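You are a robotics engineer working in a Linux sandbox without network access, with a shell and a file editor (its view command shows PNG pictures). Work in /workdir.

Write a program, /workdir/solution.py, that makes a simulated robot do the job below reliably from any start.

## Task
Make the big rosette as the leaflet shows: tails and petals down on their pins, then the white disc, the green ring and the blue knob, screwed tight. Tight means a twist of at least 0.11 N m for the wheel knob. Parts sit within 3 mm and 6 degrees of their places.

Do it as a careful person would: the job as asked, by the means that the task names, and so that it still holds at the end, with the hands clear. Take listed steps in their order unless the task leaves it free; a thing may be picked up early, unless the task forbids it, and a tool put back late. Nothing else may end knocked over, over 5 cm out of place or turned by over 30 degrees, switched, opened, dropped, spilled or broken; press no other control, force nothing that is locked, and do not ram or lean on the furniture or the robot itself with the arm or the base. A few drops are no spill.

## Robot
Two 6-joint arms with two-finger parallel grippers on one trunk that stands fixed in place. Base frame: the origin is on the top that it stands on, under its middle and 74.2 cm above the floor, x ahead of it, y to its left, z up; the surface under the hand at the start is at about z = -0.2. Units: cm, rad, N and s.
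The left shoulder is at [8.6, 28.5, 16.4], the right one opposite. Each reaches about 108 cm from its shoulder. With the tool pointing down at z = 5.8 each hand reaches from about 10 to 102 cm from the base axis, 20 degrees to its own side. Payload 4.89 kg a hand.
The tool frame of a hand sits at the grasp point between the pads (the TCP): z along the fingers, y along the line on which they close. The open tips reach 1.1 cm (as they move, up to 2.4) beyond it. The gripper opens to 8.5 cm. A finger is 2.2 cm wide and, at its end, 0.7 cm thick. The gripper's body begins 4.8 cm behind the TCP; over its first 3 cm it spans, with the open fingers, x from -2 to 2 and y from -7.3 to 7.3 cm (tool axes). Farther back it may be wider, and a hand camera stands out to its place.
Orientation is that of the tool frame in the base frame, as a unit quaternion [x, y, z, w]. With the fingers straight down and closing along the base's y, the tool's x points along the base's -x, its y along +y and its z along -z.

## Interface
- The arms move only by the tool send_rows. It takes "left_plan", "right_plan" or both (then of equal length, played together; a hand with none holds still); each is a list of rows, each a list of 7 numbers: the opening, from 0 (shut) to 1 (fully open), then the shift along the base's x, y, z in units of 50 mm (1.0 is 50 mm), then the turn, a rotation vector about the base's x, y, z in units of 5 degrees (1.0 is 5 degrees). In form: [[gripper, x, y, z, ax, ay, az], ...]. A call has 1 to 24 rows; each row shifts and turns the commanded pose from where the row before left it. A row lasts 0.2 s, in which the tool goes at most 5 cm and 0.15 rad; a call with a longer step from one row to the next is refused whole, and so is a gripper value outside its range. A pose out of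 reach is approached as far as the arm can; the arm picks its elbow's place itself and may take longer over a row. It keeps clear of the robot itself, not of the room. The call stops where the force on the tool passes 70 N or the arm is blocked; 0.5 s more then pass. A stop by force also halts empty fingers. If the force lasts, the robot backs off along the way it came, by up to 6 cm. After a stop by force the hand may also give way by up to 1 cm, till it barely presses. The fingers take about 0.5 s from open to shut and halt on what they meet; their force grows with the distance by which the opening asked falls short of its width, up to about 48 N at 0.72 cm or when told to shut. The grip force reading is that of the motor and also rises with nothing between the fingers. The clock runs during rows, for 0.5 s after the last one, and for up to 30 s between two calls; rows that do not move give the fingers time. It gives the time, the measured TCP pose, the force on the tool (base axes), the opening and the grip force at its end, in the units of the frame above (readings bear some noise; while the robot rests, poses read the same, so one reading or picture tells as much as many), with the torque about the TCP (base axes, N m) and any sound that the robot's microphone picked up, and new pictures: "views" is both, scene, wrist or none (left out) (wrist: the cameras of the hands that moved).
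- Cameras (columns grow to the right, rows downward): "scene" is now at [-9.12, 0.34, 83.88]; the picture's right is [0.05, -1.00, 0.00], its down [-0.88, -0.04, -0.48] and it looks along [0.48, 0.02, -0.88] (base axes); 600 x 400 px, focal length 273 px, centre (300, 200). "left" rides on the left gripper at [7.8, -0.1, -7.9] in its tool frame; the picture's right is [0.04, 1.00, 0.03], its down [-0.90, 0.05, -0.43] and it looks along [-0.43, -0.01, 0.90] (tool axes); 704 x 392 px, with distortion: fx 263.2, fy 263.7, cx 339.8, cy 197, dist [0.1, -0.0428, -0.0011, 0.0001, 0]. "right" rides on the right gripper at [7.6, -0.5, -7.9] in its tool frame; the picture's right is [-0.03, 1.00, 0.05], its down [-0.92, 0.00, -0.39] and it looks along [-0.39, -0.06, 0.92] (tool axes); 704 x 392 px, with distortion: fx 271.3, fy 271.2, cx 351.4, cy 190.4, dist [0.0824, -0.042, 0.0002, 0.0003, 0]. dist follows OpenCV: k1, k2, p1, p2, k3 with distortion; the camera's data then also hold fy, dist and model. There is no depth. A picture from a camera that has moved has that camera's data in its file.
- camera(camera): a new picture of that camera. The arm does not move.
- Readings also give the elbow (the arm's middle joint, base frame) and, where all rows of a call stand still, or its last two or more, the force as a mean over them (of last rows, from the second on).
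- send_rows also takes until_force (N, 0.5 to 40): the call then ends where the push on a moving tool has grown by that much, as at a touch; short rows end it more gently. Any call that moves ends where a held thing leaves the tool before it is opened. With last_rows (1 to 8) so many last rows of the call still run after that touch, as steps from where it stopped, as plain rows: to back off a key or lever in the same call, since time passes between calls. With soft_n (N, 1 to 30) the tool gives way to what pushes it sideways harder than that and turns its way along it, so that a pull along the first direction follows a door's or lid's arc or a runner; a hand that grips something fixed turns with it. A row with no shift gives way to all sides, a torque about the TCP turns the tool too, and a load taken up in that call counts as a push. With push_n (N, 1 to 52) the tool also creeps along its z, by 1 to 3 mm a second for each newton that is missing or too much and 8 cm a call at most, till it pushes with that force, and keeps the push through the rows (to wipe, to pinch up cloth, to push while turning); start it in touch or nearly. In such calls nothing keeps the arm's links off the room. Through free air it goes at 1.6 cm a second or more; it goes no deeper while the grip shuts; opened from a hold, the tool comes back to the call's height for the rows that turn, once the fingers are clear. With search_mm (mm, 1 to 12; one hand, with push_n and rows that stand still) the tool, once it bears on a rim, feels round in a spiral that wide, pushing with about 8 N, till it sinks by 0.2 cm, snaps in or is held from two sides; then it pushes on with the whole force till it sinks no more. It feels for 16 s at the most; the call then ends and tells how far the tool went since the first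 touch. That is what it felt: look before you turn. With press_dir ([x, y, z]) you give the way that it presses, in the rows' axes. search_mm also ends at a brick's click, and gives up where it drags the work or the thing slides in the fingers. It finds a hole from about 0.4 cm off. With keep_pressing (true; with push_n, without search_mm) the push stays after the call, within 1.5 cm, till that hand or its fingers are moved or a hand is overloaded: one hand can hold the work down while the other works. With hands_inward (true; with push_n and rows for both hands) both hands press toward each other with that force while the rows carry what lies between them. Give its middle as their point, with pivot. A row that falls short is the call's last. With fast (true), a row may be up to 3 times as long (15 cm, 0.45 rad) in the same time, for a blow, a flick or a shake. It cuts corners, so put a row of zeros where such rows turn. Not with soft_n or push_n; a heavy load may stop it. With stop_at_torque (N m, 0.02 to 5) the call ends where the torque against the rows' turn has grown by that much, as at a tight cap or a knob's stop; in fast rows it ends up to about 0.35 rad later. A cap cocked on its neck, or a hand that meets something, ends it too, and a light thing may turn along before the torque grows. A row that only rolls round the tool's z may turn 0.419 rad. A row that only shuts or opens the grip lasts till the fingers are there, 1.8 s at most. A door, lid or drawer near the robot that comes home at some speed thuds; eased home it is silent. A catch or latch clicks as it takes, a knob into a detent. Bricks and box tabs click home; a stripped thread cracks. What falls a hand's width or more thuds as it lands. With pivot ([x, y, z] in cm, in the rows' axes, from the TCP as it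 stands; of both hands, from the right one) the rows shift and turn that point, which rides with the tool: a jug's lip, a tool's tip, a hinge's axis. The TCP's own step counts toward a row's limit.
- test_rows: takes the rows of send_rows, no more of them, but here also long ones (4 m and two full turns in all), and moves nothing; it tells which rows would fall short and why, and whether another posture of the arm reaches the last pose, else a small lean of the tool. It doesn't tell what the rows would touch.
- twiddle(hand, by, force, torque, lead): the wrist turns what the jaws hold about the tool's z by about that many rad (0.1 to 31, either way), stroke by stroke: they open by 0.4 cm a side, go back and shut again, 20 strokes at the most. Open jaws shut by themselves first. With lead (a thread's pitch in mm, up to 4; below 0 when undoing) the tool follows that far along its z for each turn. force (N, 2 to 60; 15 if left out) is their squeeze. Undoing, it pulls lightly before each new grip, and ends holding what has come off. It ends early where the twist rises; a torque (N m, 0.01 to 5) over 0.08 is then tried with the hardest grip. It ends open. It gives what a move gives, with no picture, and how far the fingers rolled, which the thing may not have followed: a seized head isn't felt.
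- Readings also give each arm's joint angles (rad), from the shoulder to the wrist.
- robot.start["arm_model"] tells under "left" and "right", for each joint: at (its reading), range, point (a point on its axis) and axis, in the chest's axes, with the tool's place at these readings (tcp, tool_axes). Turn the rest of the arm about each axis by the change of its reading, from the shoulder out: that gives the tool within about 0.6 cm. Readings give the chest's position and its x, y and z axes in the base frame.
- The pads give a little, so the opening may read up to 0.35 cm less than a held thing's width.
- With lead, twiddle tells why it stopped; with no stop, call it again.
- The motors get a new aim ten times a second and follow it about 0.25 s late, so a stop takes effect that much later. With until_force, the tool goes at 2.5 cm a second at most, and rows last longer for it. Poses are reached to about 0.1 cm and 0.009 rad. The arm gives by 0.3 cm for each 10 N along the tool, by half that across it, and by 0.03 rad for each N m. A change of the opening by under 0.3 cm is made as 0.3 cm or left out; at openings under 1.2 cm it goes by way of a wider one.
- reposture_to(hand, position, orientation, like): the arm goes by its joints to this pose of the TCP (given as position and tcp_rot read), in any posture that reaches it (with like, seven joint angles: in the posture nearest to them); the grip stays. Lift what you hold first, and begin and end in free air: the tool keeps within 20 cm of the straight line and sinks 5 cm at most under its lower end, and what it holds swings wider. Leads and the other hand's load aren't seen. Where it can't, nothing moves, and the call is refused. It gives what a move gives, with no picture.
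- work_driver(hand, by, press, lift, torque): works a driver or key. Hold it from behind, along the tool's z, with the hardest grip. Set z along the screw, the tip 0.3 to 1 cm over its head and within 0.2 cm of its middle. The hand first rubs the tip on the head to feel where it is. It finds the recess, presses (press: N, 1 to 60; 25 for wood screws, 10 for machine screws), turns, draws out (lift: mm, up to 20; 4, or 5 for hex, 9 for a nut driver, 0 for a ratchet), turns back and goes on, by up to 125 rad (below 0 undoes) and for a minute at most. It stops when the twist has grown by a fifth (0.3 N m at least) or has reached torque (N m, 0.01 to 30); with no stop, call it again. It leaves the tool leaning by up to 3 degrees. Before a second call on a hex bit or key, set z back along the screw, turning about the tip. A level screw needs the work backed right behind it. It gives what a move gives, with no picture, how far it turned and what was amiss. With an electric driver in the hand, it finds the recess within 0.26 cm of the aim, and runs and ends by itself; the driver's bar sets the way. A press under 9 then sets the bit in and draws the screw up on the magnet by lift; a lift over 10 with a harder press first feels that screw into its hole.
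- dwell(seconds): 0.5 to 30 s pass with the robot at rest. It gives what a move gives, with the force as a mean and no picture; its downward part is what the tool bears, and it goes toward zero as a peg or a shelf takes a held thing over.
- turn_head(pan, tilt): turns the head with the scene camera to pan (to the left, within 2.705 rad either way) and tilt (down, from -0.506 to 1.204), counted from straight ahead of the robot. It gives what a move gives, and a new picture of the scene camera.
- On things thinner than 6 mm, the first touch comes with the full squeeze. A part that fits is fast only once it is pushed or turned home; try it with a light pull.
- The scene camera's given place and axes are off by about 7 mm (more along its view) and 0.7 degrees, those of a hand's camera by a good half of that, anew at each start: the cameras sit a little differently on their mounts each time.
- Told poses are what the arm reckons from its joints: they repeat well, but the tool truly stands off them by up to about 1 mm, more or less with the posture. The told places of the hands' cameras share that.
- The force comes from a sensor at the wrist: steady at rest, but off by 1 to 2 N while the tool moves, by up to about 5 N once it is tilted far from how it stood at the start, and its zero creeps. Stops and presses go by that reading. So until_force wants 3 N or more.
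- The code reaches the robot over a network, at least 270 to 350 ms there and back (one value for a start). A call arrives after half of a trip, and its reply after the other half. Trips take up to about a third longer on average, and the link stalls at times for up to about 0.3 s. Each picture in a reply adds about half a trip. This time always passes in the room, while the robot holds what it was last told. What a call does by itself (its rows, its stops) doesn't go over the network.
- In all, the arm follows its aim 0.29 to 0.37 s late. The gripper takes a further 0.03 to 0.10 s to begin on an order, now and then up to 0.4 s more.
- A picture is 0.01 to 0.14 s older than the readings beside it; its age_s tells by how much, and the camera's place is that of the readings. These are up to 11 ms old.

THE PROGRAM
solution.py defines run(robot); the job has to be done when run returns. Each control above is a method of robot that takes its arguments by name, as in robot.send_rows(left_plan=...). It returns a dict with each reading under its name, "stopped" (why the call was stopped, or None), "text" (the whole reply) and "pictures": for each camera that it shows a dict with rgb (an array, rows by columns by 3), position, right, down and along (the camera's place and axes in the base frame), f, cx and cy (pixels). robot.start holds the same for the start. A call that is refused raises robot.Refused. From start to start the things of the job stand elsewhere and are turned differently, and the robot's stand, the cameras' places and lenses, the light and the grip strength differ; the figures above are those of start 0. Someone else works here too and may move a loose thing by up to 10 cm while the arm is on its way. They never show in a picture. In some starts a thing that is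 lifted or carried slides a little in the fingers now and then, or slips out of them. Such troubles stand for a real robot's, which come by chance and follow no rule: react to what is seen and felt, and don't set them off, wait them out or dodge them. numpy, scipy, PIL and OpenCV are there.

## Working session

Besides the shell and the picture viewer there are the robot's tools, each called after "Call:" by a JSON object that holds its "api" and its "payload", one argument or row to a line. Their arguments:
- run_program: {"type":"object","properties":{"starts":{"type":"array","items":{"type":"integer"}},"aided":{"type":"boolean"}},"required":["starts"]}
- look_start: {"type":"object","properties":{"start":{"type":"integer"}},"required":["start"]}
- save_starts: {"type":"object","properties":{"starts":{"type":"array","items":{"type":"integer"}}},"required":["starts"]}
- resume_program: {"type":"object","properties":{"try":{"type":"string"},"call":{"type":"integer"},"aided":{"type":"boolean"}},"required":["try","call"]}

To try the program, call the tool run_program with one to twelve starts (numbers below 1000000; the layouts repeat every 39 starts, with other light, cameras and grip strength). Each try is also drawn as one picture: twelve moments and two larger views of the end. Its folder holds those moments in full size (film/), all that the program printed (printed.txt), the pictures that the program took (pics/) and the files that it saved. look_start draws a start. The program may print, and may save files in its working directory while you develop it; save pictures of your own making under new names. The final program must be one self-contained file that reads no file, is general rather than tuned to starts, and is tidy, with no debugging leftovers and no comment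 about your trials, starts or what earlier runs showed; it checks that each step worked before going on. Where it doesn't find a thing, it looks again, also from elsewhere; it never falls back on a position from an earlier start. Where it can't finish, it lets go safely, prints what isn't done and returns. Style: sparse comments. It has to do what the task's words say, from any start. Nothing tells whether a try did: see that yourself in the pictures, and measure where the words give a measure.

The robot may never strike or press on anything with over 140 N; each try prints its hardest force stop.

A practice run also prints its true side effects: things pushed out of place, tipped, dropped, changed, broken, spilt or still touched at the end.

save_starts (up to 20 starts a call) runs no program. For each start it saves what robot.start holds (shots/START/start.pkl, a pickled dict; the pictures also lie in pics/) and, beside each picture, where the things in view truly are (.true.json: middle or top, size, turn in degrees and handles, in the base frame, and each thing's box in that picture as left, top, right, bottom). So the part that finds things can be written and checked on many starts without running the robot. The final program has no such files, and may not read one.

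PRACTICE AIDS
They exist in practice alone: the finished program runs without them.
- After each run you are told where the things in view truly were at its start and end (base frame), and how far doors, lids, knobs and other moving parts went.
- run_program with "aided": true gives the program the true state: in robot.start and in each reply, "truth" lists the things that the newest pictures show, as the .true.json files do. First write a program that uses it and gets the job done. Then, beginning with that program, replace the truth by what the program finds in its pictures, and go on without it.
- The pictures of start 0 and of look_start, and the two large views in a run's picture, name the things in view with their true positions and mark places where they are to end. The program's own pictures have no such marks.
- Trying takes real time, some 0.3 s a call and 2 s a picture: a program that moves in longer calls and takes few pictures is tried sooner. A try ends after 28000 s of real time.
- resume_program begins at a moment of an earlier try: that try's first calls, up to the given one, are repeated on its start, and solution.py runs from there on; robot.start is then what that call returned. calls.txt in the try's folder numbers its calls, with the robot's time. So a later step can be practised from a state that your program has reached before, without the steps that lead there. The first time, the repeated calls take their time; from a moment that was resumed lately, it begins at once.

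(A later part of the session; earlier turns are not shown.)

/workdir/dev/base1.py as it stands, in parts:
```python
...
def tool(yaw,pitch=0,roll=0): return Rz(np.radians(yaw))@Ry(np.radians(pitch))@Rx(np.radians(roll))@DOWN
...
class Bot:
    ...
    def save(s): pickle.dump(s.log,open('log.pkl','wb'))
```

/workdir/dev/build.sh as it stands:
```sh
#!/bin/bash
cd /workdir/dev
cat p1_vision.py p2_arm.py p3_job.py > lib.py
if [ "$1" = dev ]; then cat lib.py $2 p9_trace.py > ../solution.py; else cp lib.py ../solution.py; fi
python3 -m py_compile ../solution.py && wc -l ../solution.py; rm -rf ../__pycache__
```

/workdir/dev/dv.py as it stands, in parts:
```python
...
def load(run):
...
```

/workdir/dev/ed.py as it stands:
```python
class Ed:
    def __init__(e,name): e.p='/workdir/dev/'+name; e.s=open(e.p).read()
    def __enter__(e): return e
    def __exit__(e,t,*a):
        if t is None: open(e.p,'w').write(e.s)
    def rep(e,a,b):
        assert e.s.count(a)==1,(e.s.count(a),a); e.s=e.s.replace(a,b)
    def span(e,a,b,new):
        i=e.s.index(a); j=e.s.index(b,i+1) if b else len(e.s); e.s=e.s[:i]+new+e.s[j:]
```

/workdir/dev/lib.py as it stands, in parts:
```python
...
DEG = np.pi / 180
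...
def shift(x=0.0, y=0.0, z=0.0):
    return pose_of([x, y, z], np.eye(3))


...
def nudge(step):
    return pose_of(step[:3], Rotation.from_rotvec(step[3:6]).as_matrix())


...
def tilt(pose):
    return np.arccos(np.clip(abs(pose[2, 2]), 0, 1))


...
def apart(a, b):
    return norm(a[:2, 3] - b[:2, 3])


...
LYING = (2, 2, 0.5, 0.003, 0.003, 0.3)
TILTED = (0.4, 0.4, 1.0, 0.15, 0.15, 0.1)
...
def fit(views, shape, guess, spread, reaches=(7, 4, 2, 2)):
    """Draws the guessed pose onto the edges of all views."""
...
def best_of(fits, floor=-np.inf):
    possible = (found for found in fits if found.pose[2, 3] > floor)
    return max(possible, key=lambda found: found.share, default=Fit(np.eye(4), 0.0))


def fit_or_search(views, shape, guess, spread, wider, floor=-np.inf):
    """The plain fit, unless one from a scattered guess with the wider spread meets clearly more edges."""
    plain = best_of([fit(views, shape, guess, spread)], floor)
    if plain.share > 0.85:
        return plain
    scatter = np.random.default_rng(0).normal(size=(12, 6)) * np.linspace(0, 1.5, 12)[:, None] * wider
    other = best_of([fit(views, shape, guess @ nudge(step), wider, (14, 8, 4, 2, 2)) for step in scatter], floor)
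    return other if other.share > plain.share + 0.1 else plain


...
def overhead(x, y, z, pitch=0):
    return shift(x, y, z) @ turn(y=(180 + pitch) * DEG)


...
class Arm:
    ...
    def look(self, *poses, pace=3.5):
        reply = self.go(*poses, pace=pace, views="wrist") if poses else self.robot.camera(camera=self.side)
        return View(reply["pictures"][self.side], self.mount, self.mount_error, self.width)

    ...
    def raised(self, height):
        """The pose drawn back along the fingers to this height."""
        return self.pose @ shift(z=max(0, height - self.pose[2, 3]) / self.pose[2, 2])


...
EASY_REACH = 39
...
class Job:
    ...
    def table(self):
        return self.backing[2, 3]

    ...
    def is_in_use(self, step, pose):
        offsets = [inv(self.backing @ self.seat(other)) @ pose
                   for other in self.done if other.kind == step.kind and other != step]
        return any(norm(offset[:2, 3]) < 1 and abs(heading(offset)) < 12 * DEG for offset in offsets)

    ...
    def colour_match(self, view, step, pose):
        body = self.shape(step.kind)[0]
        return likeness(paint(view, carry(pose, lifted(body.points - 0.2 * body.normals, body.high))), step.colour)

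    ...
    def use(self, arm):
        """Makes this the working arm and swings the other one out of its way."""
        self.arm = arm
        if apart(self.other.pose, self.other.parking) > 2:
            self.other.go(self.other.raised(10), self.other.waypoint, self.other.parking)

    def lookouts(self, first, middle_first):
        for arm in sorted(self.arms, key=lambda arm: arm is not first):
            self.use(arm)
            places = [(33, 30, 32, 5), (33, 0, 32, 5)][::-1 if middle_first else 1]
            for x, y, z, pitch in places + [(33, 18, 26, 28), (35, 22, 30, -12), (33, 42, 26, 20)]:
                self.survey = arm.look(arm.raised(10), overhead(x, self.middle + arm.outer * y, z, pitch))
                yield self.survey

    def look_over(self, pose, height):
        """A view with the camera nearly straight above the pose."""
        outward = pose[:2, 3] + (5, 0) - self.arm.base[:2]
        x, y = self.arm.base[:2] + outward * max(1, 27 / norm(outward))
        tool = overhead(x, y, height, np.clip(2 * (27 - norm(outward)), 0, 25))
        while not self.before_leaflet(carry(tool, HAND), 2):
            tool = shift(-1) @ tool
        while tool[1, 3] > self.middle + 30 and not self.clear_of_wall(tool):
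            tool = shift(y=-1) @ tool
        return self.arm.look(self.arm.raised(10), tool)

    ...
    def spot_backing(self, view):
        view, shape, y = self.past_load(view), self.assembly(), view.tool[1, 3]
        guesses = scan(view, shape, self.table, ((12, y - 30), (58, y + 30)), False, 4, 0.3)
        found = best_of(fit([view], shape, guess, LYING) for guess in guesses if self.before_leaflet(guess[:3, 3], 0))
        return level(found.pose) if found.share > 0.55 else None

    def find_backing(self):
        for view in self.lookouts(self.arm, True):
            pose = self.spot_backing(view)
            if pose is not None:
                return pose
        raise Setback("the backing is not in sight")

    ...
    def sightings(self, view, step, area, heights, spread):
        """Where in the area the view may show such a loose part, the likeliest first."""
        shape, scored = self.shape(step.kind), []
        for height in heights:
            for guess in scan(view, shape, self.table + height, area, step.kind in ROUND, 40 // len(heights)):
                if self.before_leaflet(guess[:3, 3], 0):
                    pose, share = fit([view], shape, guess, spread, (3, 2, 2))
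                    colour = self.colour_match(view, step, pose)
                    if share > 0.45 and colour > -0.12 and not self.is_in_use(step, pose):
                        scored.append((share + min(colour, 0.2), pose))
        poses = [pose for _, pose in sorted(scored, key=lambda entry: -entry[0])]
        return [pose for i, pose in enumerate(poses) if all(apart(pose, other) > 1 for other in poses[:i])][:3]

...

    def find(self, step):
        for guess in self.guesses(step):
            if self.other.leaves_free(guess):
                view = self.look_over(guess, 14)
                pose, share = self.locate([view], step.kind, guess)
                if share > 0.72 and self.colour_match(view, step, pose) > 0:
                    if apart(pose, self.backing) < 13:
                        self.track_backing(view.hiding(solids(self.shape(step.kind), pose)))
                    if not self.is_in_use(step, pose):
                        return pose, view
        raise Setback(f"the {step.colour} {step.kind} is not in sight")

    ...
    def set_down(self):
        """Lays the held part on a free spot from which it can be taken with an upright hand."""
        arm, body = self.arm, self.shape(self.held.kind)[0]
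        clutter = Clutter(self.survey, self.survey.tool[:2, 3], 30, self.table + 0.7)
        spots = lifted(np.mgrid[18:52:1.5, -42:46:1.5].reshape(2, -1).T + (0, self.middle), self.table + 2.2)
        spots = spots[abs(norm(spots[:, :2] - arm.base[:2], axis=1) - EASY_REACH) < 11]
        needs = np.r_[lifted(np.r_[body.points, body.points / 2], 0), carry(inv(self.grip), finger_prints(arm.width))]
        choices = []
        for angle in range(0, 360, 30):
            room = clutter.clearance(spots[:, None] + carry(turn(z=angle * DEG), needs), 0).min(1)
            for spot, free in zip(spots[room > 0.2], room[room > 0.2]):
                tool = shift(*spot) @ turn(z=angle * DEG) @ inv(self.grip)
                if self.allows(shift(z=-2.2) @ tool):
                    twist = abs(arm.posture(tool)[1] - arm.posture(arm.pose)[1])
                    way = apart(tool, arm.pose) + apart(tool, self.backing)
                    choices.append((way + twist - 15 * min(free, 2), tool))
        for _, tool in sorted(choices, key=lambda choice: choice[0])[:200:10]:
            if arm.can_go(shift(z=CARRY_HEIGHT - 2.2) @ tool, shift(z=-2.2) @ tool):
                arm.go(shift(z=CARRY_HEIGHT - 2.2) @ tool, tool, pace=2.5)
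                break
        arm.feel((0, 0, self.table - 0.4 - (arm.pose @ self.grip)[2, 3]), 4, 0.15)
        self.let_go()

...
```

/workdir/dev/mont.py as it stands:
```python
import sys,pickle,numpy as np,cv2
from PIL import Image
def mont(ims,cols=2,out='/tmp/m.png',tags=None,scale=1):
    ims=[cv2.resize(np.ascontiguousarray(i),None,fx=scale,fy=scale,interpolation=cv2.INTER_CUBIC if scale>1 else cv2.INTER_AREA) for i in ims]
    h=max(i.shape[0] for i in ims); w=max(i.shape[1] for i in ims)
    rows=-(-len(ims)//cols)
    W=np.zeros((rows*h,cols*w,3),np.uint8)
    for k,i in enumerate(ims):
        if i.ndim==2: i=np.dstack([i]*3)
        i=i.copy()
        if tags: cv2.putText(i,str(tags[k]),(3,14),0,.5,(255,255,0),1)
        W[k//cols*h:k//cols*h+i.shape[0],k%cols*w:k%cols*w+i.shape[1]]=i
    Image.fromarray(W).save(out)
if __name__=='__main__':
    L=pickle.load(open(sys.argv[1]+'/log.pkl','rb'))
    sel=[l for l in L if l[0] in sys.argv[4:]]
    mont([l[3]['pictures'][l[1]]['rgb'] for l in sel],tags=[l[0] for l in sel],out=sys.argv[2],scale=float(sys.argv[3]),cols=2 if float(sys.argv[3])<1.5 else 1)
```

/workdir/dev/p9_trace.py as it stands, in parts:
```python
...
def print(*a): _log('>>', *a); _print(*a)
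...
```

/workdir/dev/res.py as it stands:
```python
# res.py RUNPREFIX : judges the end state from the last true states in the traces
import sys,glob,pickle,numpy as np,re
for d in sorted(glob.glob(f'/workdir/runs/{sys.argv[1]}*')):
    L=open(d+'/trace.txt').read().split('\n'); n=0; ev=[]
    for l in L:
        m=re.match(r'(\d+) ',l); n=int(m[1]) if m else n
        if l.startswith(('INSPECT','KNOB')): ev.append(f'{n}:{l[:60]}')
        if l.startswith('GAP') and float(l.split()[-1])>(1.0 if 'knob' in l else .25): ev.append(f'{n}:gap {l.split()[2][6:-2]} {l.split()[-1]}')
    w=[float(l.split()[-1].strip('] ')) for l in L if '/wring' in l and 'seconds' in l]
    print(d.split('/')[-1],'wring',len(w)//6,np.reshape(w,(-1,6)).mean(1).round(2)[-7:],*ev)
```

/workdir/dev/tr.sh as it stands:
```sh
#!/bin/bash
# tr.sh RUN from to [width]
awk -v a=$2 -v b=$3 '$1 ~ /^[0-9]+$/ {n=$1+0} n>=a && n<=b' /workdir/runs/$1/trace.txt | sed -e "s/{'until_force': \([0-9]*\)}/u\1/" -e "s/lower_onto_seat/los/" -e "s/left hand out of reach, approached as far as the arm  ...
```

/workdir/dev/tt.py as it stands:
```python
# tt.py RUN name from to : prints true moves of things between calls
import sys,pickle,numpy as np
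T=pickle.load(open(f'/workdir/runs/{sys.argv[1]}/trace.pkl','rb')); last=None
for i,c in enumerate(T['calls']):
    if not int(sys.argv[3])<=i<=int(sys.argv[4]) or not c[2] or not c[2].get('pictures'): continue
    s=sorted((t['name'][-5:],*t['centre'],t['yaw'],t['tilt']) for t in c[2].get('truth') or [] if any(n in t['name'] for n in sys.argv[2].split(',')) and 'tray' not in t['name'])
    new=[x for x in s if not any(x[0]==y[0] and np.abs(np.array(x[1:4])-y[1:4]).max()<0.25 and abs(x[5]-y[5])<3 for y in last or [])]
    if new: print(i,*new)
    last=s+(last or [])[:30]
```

```bash
cd /workdir; dev/tr.sh 041_start90 63 111 110 | grep "guesses"; python3 dev/tv.py 041_start90 1 0 p64 p66 p71 p110
```

```text
64 t159 guesses/look_over/look l  p [32.33,-3.11,19.1] w 2.0 F [-0.7,-0.1,-0.6] M [0.01,-0.12,-0.04] 
65 t162 guesses/look_over/look l  p [32.25,2.95,19.0] w 2.0 F [0.1,-0.5,-0.5] M [0.07,-0.02,-0.01] 
66 t165 guesses/lookouts/look l  p [32.98,-1.99,32.0] w 2.0 F [-0.8,0.1,-1.3] M [0.0,-0.1,-0.02] 
69 t174 guesses/look_over/look l  p [32.27,-3.08,18.92] w 2.0 F [-0.4,-0.3,-0.9] M [0.06,-0.1,-0.02] 
70 t177 guesses/look_over/look l  p [32.23,2.87,19.02] w 2.0 F [0.0,-0.3,-0.4] M [0.04,-0.04,-0.03] 
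71 t180 guesses/lookouts/look l  p [33.07,-1.95,32.03] w 2.0 F [-0.3,0.1,-0.6] M [-0.02,-0.05,-0.03] 
76 t196 guesses/look_over/look l  p [32.31,-3.14,18.95] w 2.0 F [0.6,0.0,-0.7] M [0.02,0.07,-0.03] 
77 t199 guesses/look_over/look l  p [32.28,2.9,19.01] w 2.0 F [-0.1,-0.4,-0.5] M [0.05,-0.05,-0.02] 
78 t202 guesses/lookouts/look l  p [33.0,-1.95,32.06] w 2.0 F [-0.2,0.2,-0.8] M [-0.02,-0.03,-0.02] 
82 t216 guesses/look_over/look l  p [32.34,-3.09,19.02] w 2.0 F [-0.2,-0.2,-0.4] M [0.04,-0.05,-0.03] 
83 t218 guesses/look_over/look l  p [32.22,2.92,18.99] w 2.0 F [-0.2,-0.2,-0.7] M [0.03,-0.07,-0.03] 
84 t221 guesses/lookouts/look l  p [33.01,-1.94,32.06] w 2.0 F [0.0,-0.4,-0.5] M [0.05,-0.01,-0.02] 
88 t238 guesses/look_over/look r  p [32.2,-3.08,18.97] w 8.51 F [-0.3,-0.2,0.3] M [0.02,-0.05,-0.01] 
89 t240 guesses/look_over/look r  p [32.28,2.88,19.02] w 8.51 F [0.5,-0.8,0.1] M [0.11,0.06,-0.02] 
90 t246 guesses/lookouts/use r  p [44.06,-53.99,19.02] w 8.51 F [-0.2,-0.2,-0.1] M [0.03,-0.02,-0.01] 
91 t251 guesses/lookouts/look l  p [33.06,-2.03,32.02] w 2.0 F [0.2,0.3,-0.8] M [-0.04,0.03,-0.02] 
95 t263 guesses/look_over/look l  p [32.33,-3.05,18.98] w 2.0 F [-0.8,-0.1,-0.7] M [0.02,-0.13,-0.02] 
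96 t265 guesses/look_over/look l  p [32.27,2.9,18.99] w 2.0 F [-0.3,-0.2,-1.1] M [0.03,-0.07,-0.03] 
97 t268 guesses/lookouts/look l  p [32.96,-1.99,32.06] w 2.0 F [-0.8,0.3,-0.8] M [-0.04,-0.12,-0.04] 
100 t278 guesses/look_over/look l  p [32.32,-3.13,19.02] w 2.0 F [-0.4,-0.5,-0.9] M [0.07,-0.08,-0.03] 
101 t281 guesses/look_over/look l  p [32.26,2.91,18.98] w 2.0 F [-0.4,-0.7,-0.2] M [0.1,-0.1,-0.03] 
102 t284 guesses/lookouts/look l  p [32.98,-1.9,32.02] w 2.0 F [-0.7,0.5,-0.4] M [-0.05,-0.1,-0.02] 
106 t299 guesses/lookouts/look l  p [32.94,28.04,31.91] w 2.0 F [-0.6,0.4,-0.7] M [-0.06,-0.1,-0.03] 
110 t313 guesses/lookouts/look l  p [33.02,16.13,25.95] w 2.0 F [-0.5,0.5,-0.9] M [0.0,0.01,0.03] 
```

View /tmp/m.png

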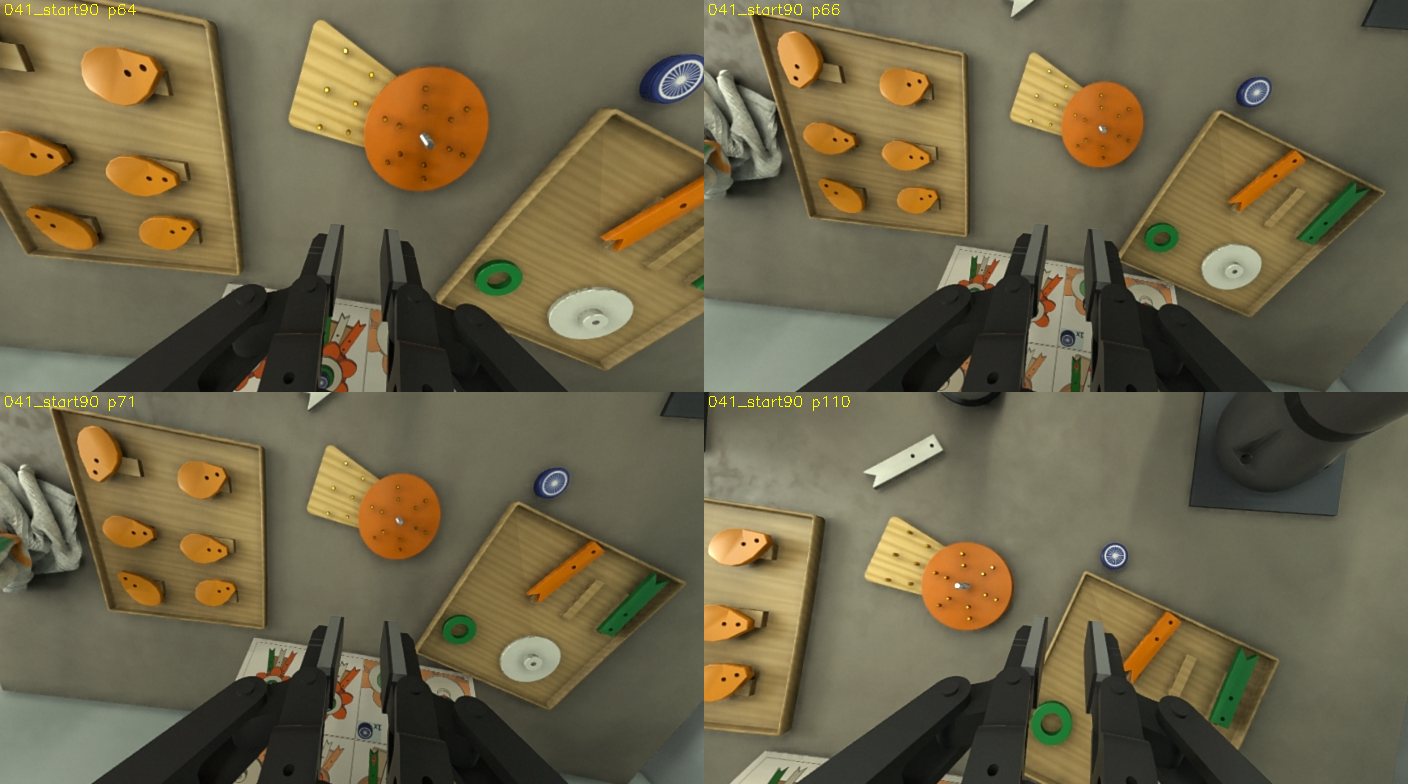

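```bash
cd /workdir; python3 - <<'E'
import glob,pickle,numpy as np,sys
sys.path.insert(0,'dev')
from lib import *
true={};false={};tl=[]
for d in glob.glob('runs/03[0-7]*')+glob.glob('runs/041*'):
    try:T=pickle.load(open(d+'/trace.pkl','rb'))
    except: continue
    F=T['fits']; byp={id(f['pose']):f for f in F if 'sightings' in f['who']}
    for i,f in enumerate(F):
        if f['who'].endswith('find/locate') and id(f['guess']) in byp:
            s=byp[id(f['guess'])]
            ch=next((g for g in F[i:i+14] if g.get('chosen') and g['who']==f['who']),f)
            tr=T['calls'][f['views'][0][0][0]][2].get('truth') or []
            ok=ch['share']>0.72 and any(norm(np.array(t['centre'][:2])-ch['pose'][:2,3])<1.2 for t in tr if t['name'][-4:] in('tail','etal','disc','ring','knob'))
            k='table' if s['spread'][0]==2 else 'near'
            (true if ok else false).setdefault(k,[]).append(s['share'])
            if ch['share']>0.72 and (tilt(ch['pose'])>25*DEG or not ok): tl.append((ok,round(tilt(ch['pose'])/DEG),round(ch['share'],2)))
for k in true: print(k,len(true[k]),np.percentile(true[k],[0,1,3,10,25,50]).round(2),len(false[k]),np.percentile(false[k],[50,75,90,97,100]).round(2))
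print([(int(a),b,float(c)) for a,b,c in sorted(tl)])
E
```

```text
table 484 [0.47 0.51 0.62 0.93 0.98 1.  ] 32 [0.57 0.64 0.74 0.79 0.84]
near 312 [0.59 0.62 0.7  0.94 0.97 1.  ] 33 [0.54 0.59 0.71 0.76 1.  ]
[(0, 3, 1.0), (0, 75, 0.74), (0, 76, 0.85), (0, 77, 0.85), (0, 78, 0.73), (0, 79, 0.85), (0, 79, 0.9), (0, 80, 0.87), (0, 80, 0.89), (0, 84, 0.76), (0, 84, 0.84), (0, 87, 0.86), (0, 88, 0.83), (0, 90, 0.9), (1, 25, 0.99), (1, 25, 1.0), (1, 26, 0.94), (1, 26, 1.0), (1, 27, 0.98), (1, 83, 0.81)]
```

```bash
cd /workdir; python3 - <<'E'
import glob,pickle,sys
for d in sorted(glob.glob('runs/*')):
    try:T=pickle.load(open(d+'/trace.pkl','rb'))
    except: continue
    ev=[(i,t['name'][-5:],t['centre'],t['yaw'],t['tilt']) for i,c in enumerate(T['calls']) if c[2] and c[2].get('pictures') for t in c[2].get('truth') or [] if t['name'][-4:] in('tail','etal','disc','ring','knob') and (45<t['tilt']<135 or t['tilt']>45 and t['name'][-4:] in('disc','ring','knob'))]
    if ev: print(d,len(ev),ev[0],ev[-1][0],[e[0] for e in ev[:8]])
E
```

```text
runs/024_start1 40 (324, 'petal', [35.5, -1.9, 1.7], -51.0, 90) 428 [324, 326, 327, 328, 329, 330, 331, 332]
runs/031_start17 6 (94, ' tail', [41.9, 9.8, 1.9], -170.0, 90) 104 [94, 95, 97, 98, 99, 104]
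runs/037_start88 37 (331, 'petal', [34.7, 8.3, 1.2], -175.0, 90) 383 [331, 334, 335, 336, 337, 338, 339, 340]
```

```bash
cd /workdir; python3 dev/tv.py 024_start1 1 0 p326 p327; cp /tmp/m.png /tmp/a.png; python3 dev/tv.py 031_start17 1 0 p97 p99; cp /tmp/m.png /tmp/b.png; python3 dev/tv.py 037_start88 1 0 p334 p335; python3 -c "
from PIL import Image; import numpy as np
Image.fromarray(np.vstack([np.array(Image.open(f'/tmp/{n}.png').convert('RGB')) for n in 'abm'])).save('/tmp/m.png')"; python3 dev/tt.py 031_start17 tail 76 104 | cut -c1-200
```

```text
79 (' tail', 30.2, 9.8, 0.4, 171.0, 0) (' tail', 34.8, 37.9, 0.8, -26.0, 0) (' tail', 41.6, 9.7, 1.6, 169.0, 155)
94 (' tail', 31.1, 7.4, 0.4, -170.0, 0) (' tail', 41.9, 9.8, 1.9, -170.0, 90)
```

View /tmp/m.png

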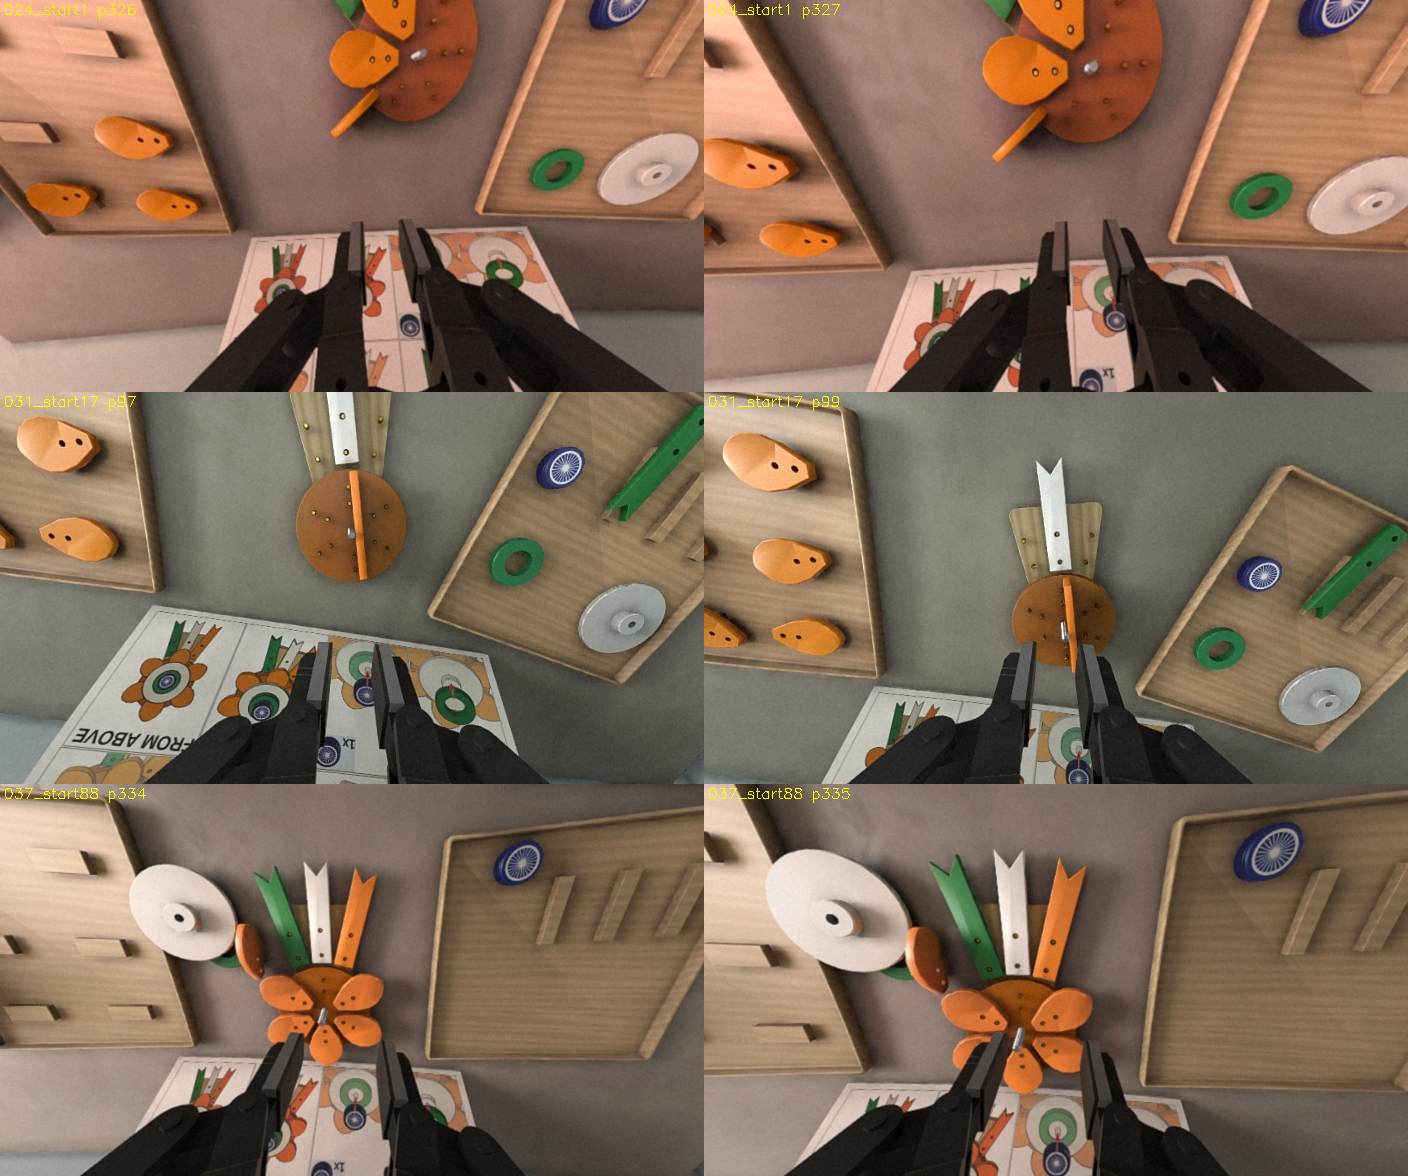

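```bash
cd /workdir/dev; python3 - <<'E'
from ed import Ed
with Ed('p1_vision.py') as e:
    e.rep('''    other = best_of([fit(views, shape, guess @ nudge(step), wider, (14, 8, 4, 2, 2)) for step in scatter], floor)
''','''    others = [fit(views, shape, guess @ nudge(step), wider, (14, 8, 4, 2, 2)) for step in scatter]
    # Seen edge on, an outline fits any straight line.
    other = best_of([found for found in others if tilt(found.pose) < 50 * DEG], floor)
''')
with Ed('p3_job.py') as e:
    e.span('    def lookouts(self','    def look_over(self','''    def arms_from(self, first):
        return sorted(self.arms, key=lambda arm: arm is not first)

    def lookouts(self, arm, middle_first):
        self.use(arm)
        places = [(33, 30, 32, 5), (33, 0, 32, 5)][::-1 if middle_first else 1]
        for x, y, z, pitch in places + [(33, 18, 26, 28), (36, 22, 30, -12), (33, 42, 26, 20)]:
            self.survey = arm.look(arm.raised(10), overhead(x, self.middle + arm.outer * y, z, pitch))
            yield self.survey

''')
    e.rep('''        for view in self.lookouts(self.arm, True):
            pose = self.spot_backing(view)
            if pose is not None:
                return pose
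''','''        for arm in self.arms_from(self.arm):
            for view in self.lookouts(arm, True):
                pose = self.spot_backing(view)
                if pose is not None:
                    return pose
''')
    e.span('''                    pose, share = fit([view], shape, guess, spread, (3, 2, 2))''','    def find(self, step):','''                    found = fit([view], shape, guess, spread, (3, 2, 2))
                    colour = self.colour_match(view, step, found.pose)
                    if found.share > 0.45 and colour > -0.12 and not self.is_in_use(step, found.pose):
                        scored.append((found.share + min(colour, 0.2), found))
        fits = [found for _, found in sorted(scored, key=lambda entry: -entry[0])]
        return [one for i, one in enumerate(fits) if all(apart(one.pose, other.pose) > 1 for other in fits[:i])][:3]

    def guesses(self, step):
        """Searches where the part left the fingers, if it did, and then the whole table."""
        last = self.left_at.get(step)
        for aside in () if last is None else (0, 6):
            view = self.look_over(shift(y=aside) @ last, 19)
            sightings = self.sightings(view, step, (last[:2, 3] - 7, last[:2, 3] + 7), (0.3, 1.3, 2.3, 3.3), TILTED)
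            yield from sorted((found.pose for found in sightings), key=lambda pose: apart(pose, last) > 4)
        for arm in self.arms_from(self.right if step.kind == "petal" else self.left):
            doubtful = []
            for view in self.lookouts(arm, last is not None):
                y = view.tool[1, 3]
                sightings = self.sightings(view, step, ((5, y - 32), (66, y + 32)), [0.9], LYING)
                yield from (found.pose for found in sightings if found.share > 0.8)
                doubtful += [found for found in sightings if found.share <= 0.8]
            yield from (found.pose for found in sorted(doubtful, key=lambda found: -found.share))

''')
    e.rep('''        spots = spots[abs(norm(spots[:, :2] - arm.base[:2], axis=1) - EASY_REACH) < 11]
''','''        spots = spots[abs(norm(spots[:, :2] - arm.base[:2], axis=1) - EASY_REACH) < 11]
        for step in self.left_at.keys() - {self.held, *self.done}:
            spots = spots[norm(spots - self.left_at[step][:3, 3], axis=1) > 12]
''')
E
./build.sh dev; awk 'length>120' lib.py
```

```text
1399 ../solution.py
```

Call:
{"api": "run_program", "payload": {
  "starts": [90,59,61,65,66],
  "aided": true
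}}

```text
start 90: the program ran to its end; ended at 1166 s after 466 calls; force stops 0; side effects: none; picture: runs/042_start90/film.png
truly, at the start (base frame, cm): rosette backing middle [29.1, -2.0, 2.0], turned -19.0 degrees; rosette petal middle [27.8, -25.5, 1.1], turned -68.0 degrees; rosette petal middle [26.4, -38.2, 1.1], turned 157.0 degrees; rosette petal middle [37.7, -26.9, 1.1], turned -88.0 degrees; rosette petal middle [36.3, -37.2, 1.1], turned -87.0 degrees; rosette petal middle [44.9, -26.3, 1.1], turned -66.0 degrees; rosette petal middle [45.4, -37.9, 1.1], turned 45.0 degrees; rosette tail middle [36.2, 28.3, 1.2], turned -34.0 degrees; rosette tail middle [39.9, 33.4, 1.2], turned 160.0 degrees; rosette tail middle [40.5, 39.8, 1.2], turned 162.0 degrees; rosette disc middle [52.8, 29.4, 0.9], turned -150.0 degrees; rosette ring middle [48.1, 15.8, 0.5], turned 86.0 degrees; wheel knob middle [24.0, 22.4, 0.2], turned -172.0 degrees; rosette parts tray middle [44.9, 27.2, 0.3], turned -110.0 degrees; big rosette leaflet middle [65.6, -1.2, 12.8], turned -95.0 degrees; petal tray middle [36.5, -30.8, 0.3], turned -93.0 degrees
truly, at the end (base frame, cm): rosette backing middle [29.1, -1.6, 2.0], turned -23.0 degrees; rosette petal middle [33.7, -2.3, 1.5], turned -49.0 degrees; rosette petal middle [25.3, 1.1, 1.5], turned -173.0 degrees; rosette petal middle [32.6, 6.5, 1.5], turned 66.0 degrees; rosette petal middle [27.5, 5.9, 1.5], turned 124.0 degrees; rosette petal middle [28.5, -3.0, 1.5], turned -113.0 degrees; rosette petal middle [35.7, 2.3, 1.5], turned 6.0 degrees; rosette tail middle [22.5, -7.3, 0.7], turned -127.0 degrees; rosette tail middle [25.9, -9.3, 0.7], turned -113.0 degrees; rosette tail middle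 [29.7, -10.3, 0.7], turned -99.0 degrees; rosette disc middle [30.5, 1.7, 2.7], turned 105.0 degrees; rosette ring middle [30.5, 1.7, 3.0], turned -70.0 degrees; wheel knob middle [30.5, 1.7, 4.2], turned 142.0 degrees; petal tray middle [36.5, -30.8, 0.3], turned -93.0 degrees; big rosette leaflet middle [65.6, -1.2, 12.8], turned -95.0 degrees; rosette parts tray middle [44.9, 27.2, 0.3], turned -110.0 degrees
@ 221 the disc has been moved
calls 466 cpu 28

start 59: the program ran to its end; ended at 1196 s after 494 calls; force stops 0; side effects: none; picture: runs/042_start59/film.png
truly, at the start (base frame, cm): rosette backing middle [32.2, 16.8, 2.1], turned -71.0 degrees; rosette petal middle [29.7, -10.7, 1.3], turned -89.0 degrees; rosette petal middle [30.5, -22.4, 1.3], turned -167.0 degrees; rosette petal middle [37.5, -9.2, 1.3], turned 120.0 degrees; rosette petal middle [38.4, -22.3, 1.3], turned 135.0 degrees; rosette petal middle [46.7, -10.6, 1.3], turned -119.0 degrees; rosette petal middle [46.5, -21.2, 1.3], turned -89.0 degrees; rosette tail middle [28.3, 53.0, 1.3], turned -176.0 degrees; rosette tail middle [28.7, 46.8, 1.3], turned -176.0 degrees; rosette tail middle [29.1, 40.7, 1.3], turned -176.0 degrees; rosette disc middle [40.1, 49.3, 1.0], turned -158.0 degrees; rosette ring middle [41.8, 35.4, 0.7], turned -85.0 degrees; wheel knob middle [19.1, 36.6, 0.4], turned -174.0 degrees; petal tray middle [38.1, -15.9, 0.5], turned -89.0 degrees; big rosette leaflet middle [63.0, 18.3, 13.0], turned -86.0 degrees
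truly, at the end (base frame, cm): rosette backing middle [32.1, 17.0, 2.1], turned -73.0 degrees; rosette petal middle [40.2, 19.5, 1.7], turned 17.0 degrees; rosette petal middle [39.1, 14.6, 1.7], turned -43.0 degrees; rosette petal middle [34.4, 13.2, 1.7], turned -99.0 degrees; rosette petal middle [36.6, 22.9, 1.7], turned 77.0 degrees; rosette petal middle [31.7, 21.5, 1.7], turned 137.0 degrees; rosette petal middle [30.6, 16.6, 1.7], turned -163.0 degrees; rosette tail middle [23.7, 18.4, 0.9], turned -176.0 degrees; rosette tail middle [24.4, 14.6, 0.9], turned -163.0 degrees; rosette tail middle [25.9, 11.2, 0.9], turned -150.0 degrees; rosette disc middle [35.4, 18.1, 2.8], turned 75.0 degrees; rosette ring middle [35.3, 18.2, 3.1], turned 137.0 degrees; wheel knob middle [35.4, 18.0, 4.3], turned -52.0 degrees; petal tray middle [38.1, -15.9, 0.5], turned -89.0 degrees; big rosette leaflet middle [63.0, 18.3, 13.0], turned -86.0 degrees; rosette parts tray middle [35.8, 43.1, 0.5], turned -86.0 degrees
@ 282 the knob has to be laid aside first
calls 494 cpu 32

start 61: the program ran to its end; ended at 1161 s after 448 calls; force stops 0; side effects: none; picture: runs/042_start61/film.png
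truly, at the start (base frame, cm): rosette backing middle [26.6, 4.4, 1.5], turned -164.0 degrees; rosette petal middle [31.1, -22.2, 0.6], turned -91.0 degrees; rosette petal middle [31.8, -30.6, 0.6], turned -102.0 degrees; rosette petal middle [39.2, -20.3, 0.6], turned -89.0 degrees; rosette petal middle [39.7, -33.1, 0.6], turned 105.0 degrees; rosette petal middle [47.7, -20.1, 0.6], turned -89.0 degrees; rosette petal middle [48.2, -29.5, 0.6], turned 104.0 degrees; rosette tail middle [29.1, 41.0, 0.7], turned -147.0 degrees; rosette tail middle [31.4, 29.9, 0.7], turned -142.0 degrees; rosette tail middle [30.1, 35.7, 0.7], turned -137.0 degrees; rosette disc middle [44.0, 39.5, 0.4], turned -143.0 degrees; rosette ring middle [43.3, 24.0, 0.1], turned 162.0 degrees; wheel knob middle [26.6, 21.1, 0.3], turned -61.0 degrees; big rosette leaflet middle [64.2, 6.6, 12.3], turned -88.0 degrees; rosette parts tray middle [36.9, 31.9, -0.2], turned -88.0 degrees; petal tray middle [39.3, -25.9, -0.2], turned -89.0 degrees
truly, at the end (base frame, cm): rosette backing middle [27.1, 1.5, 1.5], turned -168.0 degrees; rosette petal middle [29.0, -7.1, 1.1], turned -75.0 degrees; rosette petal middle [31.8, 1.5, 1.1], turned 41.0 degrees; rosette petal middle [26.8, 3.1, 1.1], turned 101.0 degrees; rosette petal middle [22.8, -0.4, 1.1], turned 162.0 degrees; rosette petal middle [32.8, -3.7, 1.1], turned -19.0 degrees; rosette petal middle [23.9, -5.5, 1.1], turned -139.0 degrees; rosette tail middle [29.3, 10.1, 0.2], turned 89.0 degrees; rosette tail middle [25.3, 9.8, 0.2], turned 102.0 degrees; rosette tail middle [21.5, 8.5, 0.2], turned 116.0 degrees; rosette disc middle [27.8, -2.1, 2.3], turned 110.0 degrees; rosette ring middle [27.8, -2.1, 2.5], turned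 130.0 degrees; wheel knob middle [27.8, -2.0, 3.8], turned 146.0 degrees; petal tray middle [39.4, -25.9, -0.2], turned -89.0 degrees; white t-shirt middle [43.3, -50.9, 2.2], its own corners (two of the hem, then the upper outer ends) [[35.4, -51.5, -0.8], [42.6, -50.5, -0.8], [48.4, -60.6, -0.8], [37.6, -43.3, -0.8]], the middle of its top edge [51.7, -53.0, -0.5], 20% lying open; big rosette leaflet middle [64.2, 6.6, 12.3], turned -88.0 degrees
@ 240 the left arm is held up
@ 293 something is in the way of the fingers
calls 448 cpu 30

start 65: the program ran to its end; ended at 1059 s after 448 calls; force stops 0; side effects: none; picture: runs/042_start65/film.png
truly, at the start (base frame, cm): rosette backing middle [41.4, 7.8, 1.4], turned -165.0 degrees; rosette petal middle [30.1, -16.5, 0.7], turned 67.0 degrees; rosette petal middle [30.4, -28.1, 0.7], turned -100.0 degrees; rosette petal middle [38.9, -16.9, 0.7], turned 44.0 degrees; rosette petal middle [37.6, -26.4, 0.7], turned -94.0 degrees; rosette petal middle [46.8, -14.5, 0.7], turned 34.0 degrees; rosette petal middle [46.1, -27.5, 0.7], turned 6.0 degrees; rosette tail middle [31.6, 46.1, 0.6], turned 179.0 degrees; rosette tail middle [31.5, 40.7, 0.6], turned 179.0 degrees; rosette tail middle [31.4, 35.2, 0.6], turned 179.0 degrees; rosette disc middle [43.4, 41.7, 0.3], turned 55.0 degrees; rosette ring middle [45.7, 28.4, 0.0], turned -39.0 degrees; wheel knob middle [29.8, 27.0, 0.2], turned 119.0 degrees; big rosette leaflet middle [64.9, 8.6, 12.4], turned -93.0 degrees; rosette parts tray middle [37.5, 36.8, -0.2], turned -91.0 degrees; petal tray middle [38.0, -20.8, -0.1], turned -94.0 degrees
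truly, at the end (base frame, cm): rosette backing middle [41.9, 7.9, 1.4], turned -169.0 degrees; rosette petal middle [38.8, 1.3, 1.0], turned -140.0 degrees; rosette petal middle [43.6, -0.3, 1.0], turned -75.0 degrees; rosette petal middle [37.8, 6.2, 1.0], turned 160.0 degrees; rosette petal middle [47.3, 2.9, 1.0], turned -19.0 degrees; rosette petal middle [46.3, 7.8, 1.0], turned 40.0 degrees; rosette petal middle [41.7, 9.4, 1.0], turned 100.0 degrees; rosette tail middle [44.1, 16.1, 0.2], turned 87.0 degrees; rosette tail middle [40.3, 15.8, 0.2], turned 101.0 degrees; rosette tail middle [36.7, 14.6, 0.2], turned 115.0 degrees; rosette disc middle [42.5, 4.5, 2.2], turned -61.0 degrees; rosette ring middle [42.6, 4.5, 2.4], turned -172.0 degrees; wheel knob middle [42.6, 4.5, 3.6], turned 70.0 degrees; petal tray middle [38.0, -20.8, -0.1], turned -94.0 degrees; big rosette leaflet middle [64.9, 8.6, 12.4], turned -93.0 degrees; white t-shirt middle [40.2, -45.3, 2.3], its own corners (two of the hem, then the upper outer ends) [[32.2, -45.4, -0.8], [39.5, -44.9, -0.8], [44.5, -55.4, -0.8], [35.1, -37.4, -0.8]], the middle of its top edge [48.4, -48.1, -0.4], 20% lying open
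calls 448 cpu 27

start 66: the program ran to its end; ended at 1204 s after 476 calls; force stops 0; side effects: none; picture: runs/042_start66/film.png
truly, at the start (base frame, cm): rosette backing middle [39.9, 13.5, 2.1], turned 102.0 degrees; rosette petal middle [30.3, -16.2, 1.2], turned -56.0 degrees; rosette petal middle [28.6, -26.8, 1.2], turned -148.0 degrees; rosette petal middle [38.7, -12.2, 1.2], turned -33.0 degrees; rosette petal middle [37.9, -25.6, 1.2], turned -91.0 degrees; rosette petal middle [47.2, -15.1, 1.2], turned 131.0 degrees; rosette petal middle [46.5, -26.9, 1.2], turned 98.0 degrees; rosette tail middle [34.3, 47.4, 1.3], turned 179.0 degrees; rosette tail middle [32.4, 41.4, 1.3], turned 168.0 degrees; rosette tail middle [34.1, 35.6, 1.3], turned 179.0 degrees; rosette disc middle [46.6, 41.4, 1.0], turned -17.0 degrees; rosette ring middle [45.3, 30.8, 0.7], turned -86.0 degrees; wheel knob middle [22.8, 30.2, 0.4], turned 77.0 degrees; rosette parts tray middle [40.8, 37.3, 0.4], turned -91.0 degrees; petal tray middle [38.0, -19.7, 0.4], turned -91.0 degrees; big rosette leaflet middle [64.4, 11.8, 13.0], turned -91.0 degrees
truly, at the end (base frame, cm): rosette backing middle [39.6, 11.7, 2.1], turned 98.0 degrees; rosette petal middle [31.0, 10.5, 1.7], turned -172.0 degrees; rosette petal middle [33.0, 15.3, 1.7], turned 127.0 degrees; rosette petal middle [39.2, 7.2, 1.7], turned -52.0 degrees; rosette petal middle [34.3, 6.5, 1.7], turned -108.0 degrees; rosette petal middle [41.1, 11.9, 1.7], turned 8.0 degrees; rosette petal middle [38.0, 15.9, 1.7], turned 68.0 degrees; rosette tail middle [47.8, 9.1, 0.9], turned -6.0 degrees; rosette tail middle [47.8, 12.9, 0.9], turned 8.0 degrees; rosette tail middle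 [46.6, 16.7, 0.9], turned 22.0 degrees; rosette disc middle [36.1, 11.3, 2.8], turned -134.0 degrees; rosette ring middle [36.1, 11.3, 3.1], turned -180.0 degrees; wheel knob middle [36.1, 11.2, 4.3], turned -36.0 degrees; petal tray middle [38.0, -19.7, 0.4], turned -91.0 degrees; big rosette leaflet middle [64.4, 11.8, 13.0], turned -91.0 degrees; rosette parts tray middle [40.8, 37.3, 0.4], turned -91.0 degrees
@ 211 the petal is not on its seat
@ 281 the knob has to be laid aside first
calls 476 cpu 32
```

```bash
cd /workdir; dev/tr.sh 042_start61 240 240 200; dev/tr.sh 042_start61 289 294 150 | grep -v "^   fit"; dev/tr.sh 042_start66 208 211 150; python3 dev/res.py 042
```

```text
240 t618 pick/look l u10 p [44.0,39.49,7.6] w 1.63 F [0.0,0.3,-0.8] M [-0.05,0.02,-0.01] {STOP row 6 (left hand): the held thing left the tool; the commanded pose is now the measured one'}
!! SETBACK the left arm is held up
289 t755 pick l  p [26.58,21.2,10.2] w 4.67 F [0.7,0.3,0.0] M [-0.04,0.1,0.0] 
290 t758 pick/look l u10 p [26.55,21.19,5.71] w 4.67 F [0.2,0.4,0.3] M [-0.06,0.03,0.0] 
291 pick/can_go every row is in reach
292 t760 pick/take l u10 p [26.55,21.13,3.99] w 4.67 F [0.1,0.4,0.4] M [-0.05,0.02,0.01] 
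293 t763 pick/take/feel l u4 p [26.62,21.1,2.65] w 4.67 F [0.0,0.2,1.1] M [-0.01,-0.01,0.01] {STOP row 9 (left'}
!! SETBACK something is in the way of the fingers
294 t765 free_hand l  p [26.53,21.12,8.99] w 4.67 F [-0.1,0.1,-0.7] M [-0.02,-0.02,0.0] 
208 t522 los/feel r u7 p [39.74,7.02,3.69] w 4.52 F [0.6,0.6,1.3] M [-0.07,0.09,0.01] {STOP row 15 (rig'}
   fit 443 los/check_grip [209] share 0.97 at [39.4,7.48,1.42] yaw -47.9 tilt 0.8 d [-0.01,0.01,0.01] [0.1,0.0,0.0]
GAP Step(colour='orange',kind='petal',seat=5) 0.04
210 t524 let_go/grip r  p [39.74,7.02,3.69] w 5.21 F [0.6,0.4,0.3] M [-0.04,0.09,0.01] 
211 t527 let_go/look r u10 p [39.65,7.07,7.65] w 5.21 F [0.4,0.6,-0.1] M [-0.06,0.06,-0.02] 
   fit 444 is_seated [211] share 0.74 at [39.37,7.47,1.34] yaw -48.2 tilt 0.0 d [-0.01,-0.08,-0.0] [-0.0,-0.0,-0.6]
   WIDE 453 share 0.94 at [39.63,7.23,1.0] d [0.35,-0.04,-0.33] [-6.3,2.1,-0.6]
!! SETBACK the petal is not on its seat
042_start59 wring 11 [0.15 0.19 0.16 0.12 0.09 0.27 0.34]
042_start61 wring 6 [0.03 0.05 0.1  0.23 0.13 0.41]
042_start65 wring 10 [0.02 0.08 0.09 0.08 0.03 0.16 0.3 ]
042_start66 wring 7 [0.07 0.08 0.09 0.14 0.15 0.24 0.27]
042_start90 wring 10 [-0.05 -0.02  0.05  0.18  0.08  0.2   0.37]
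```

```bash
cd /workdir; dev/build.sh; python3 -m pyflakes solution.py 2>&1 | head
```

```text
1311 ../solution.py
python3.13: No module named pyflakes
```

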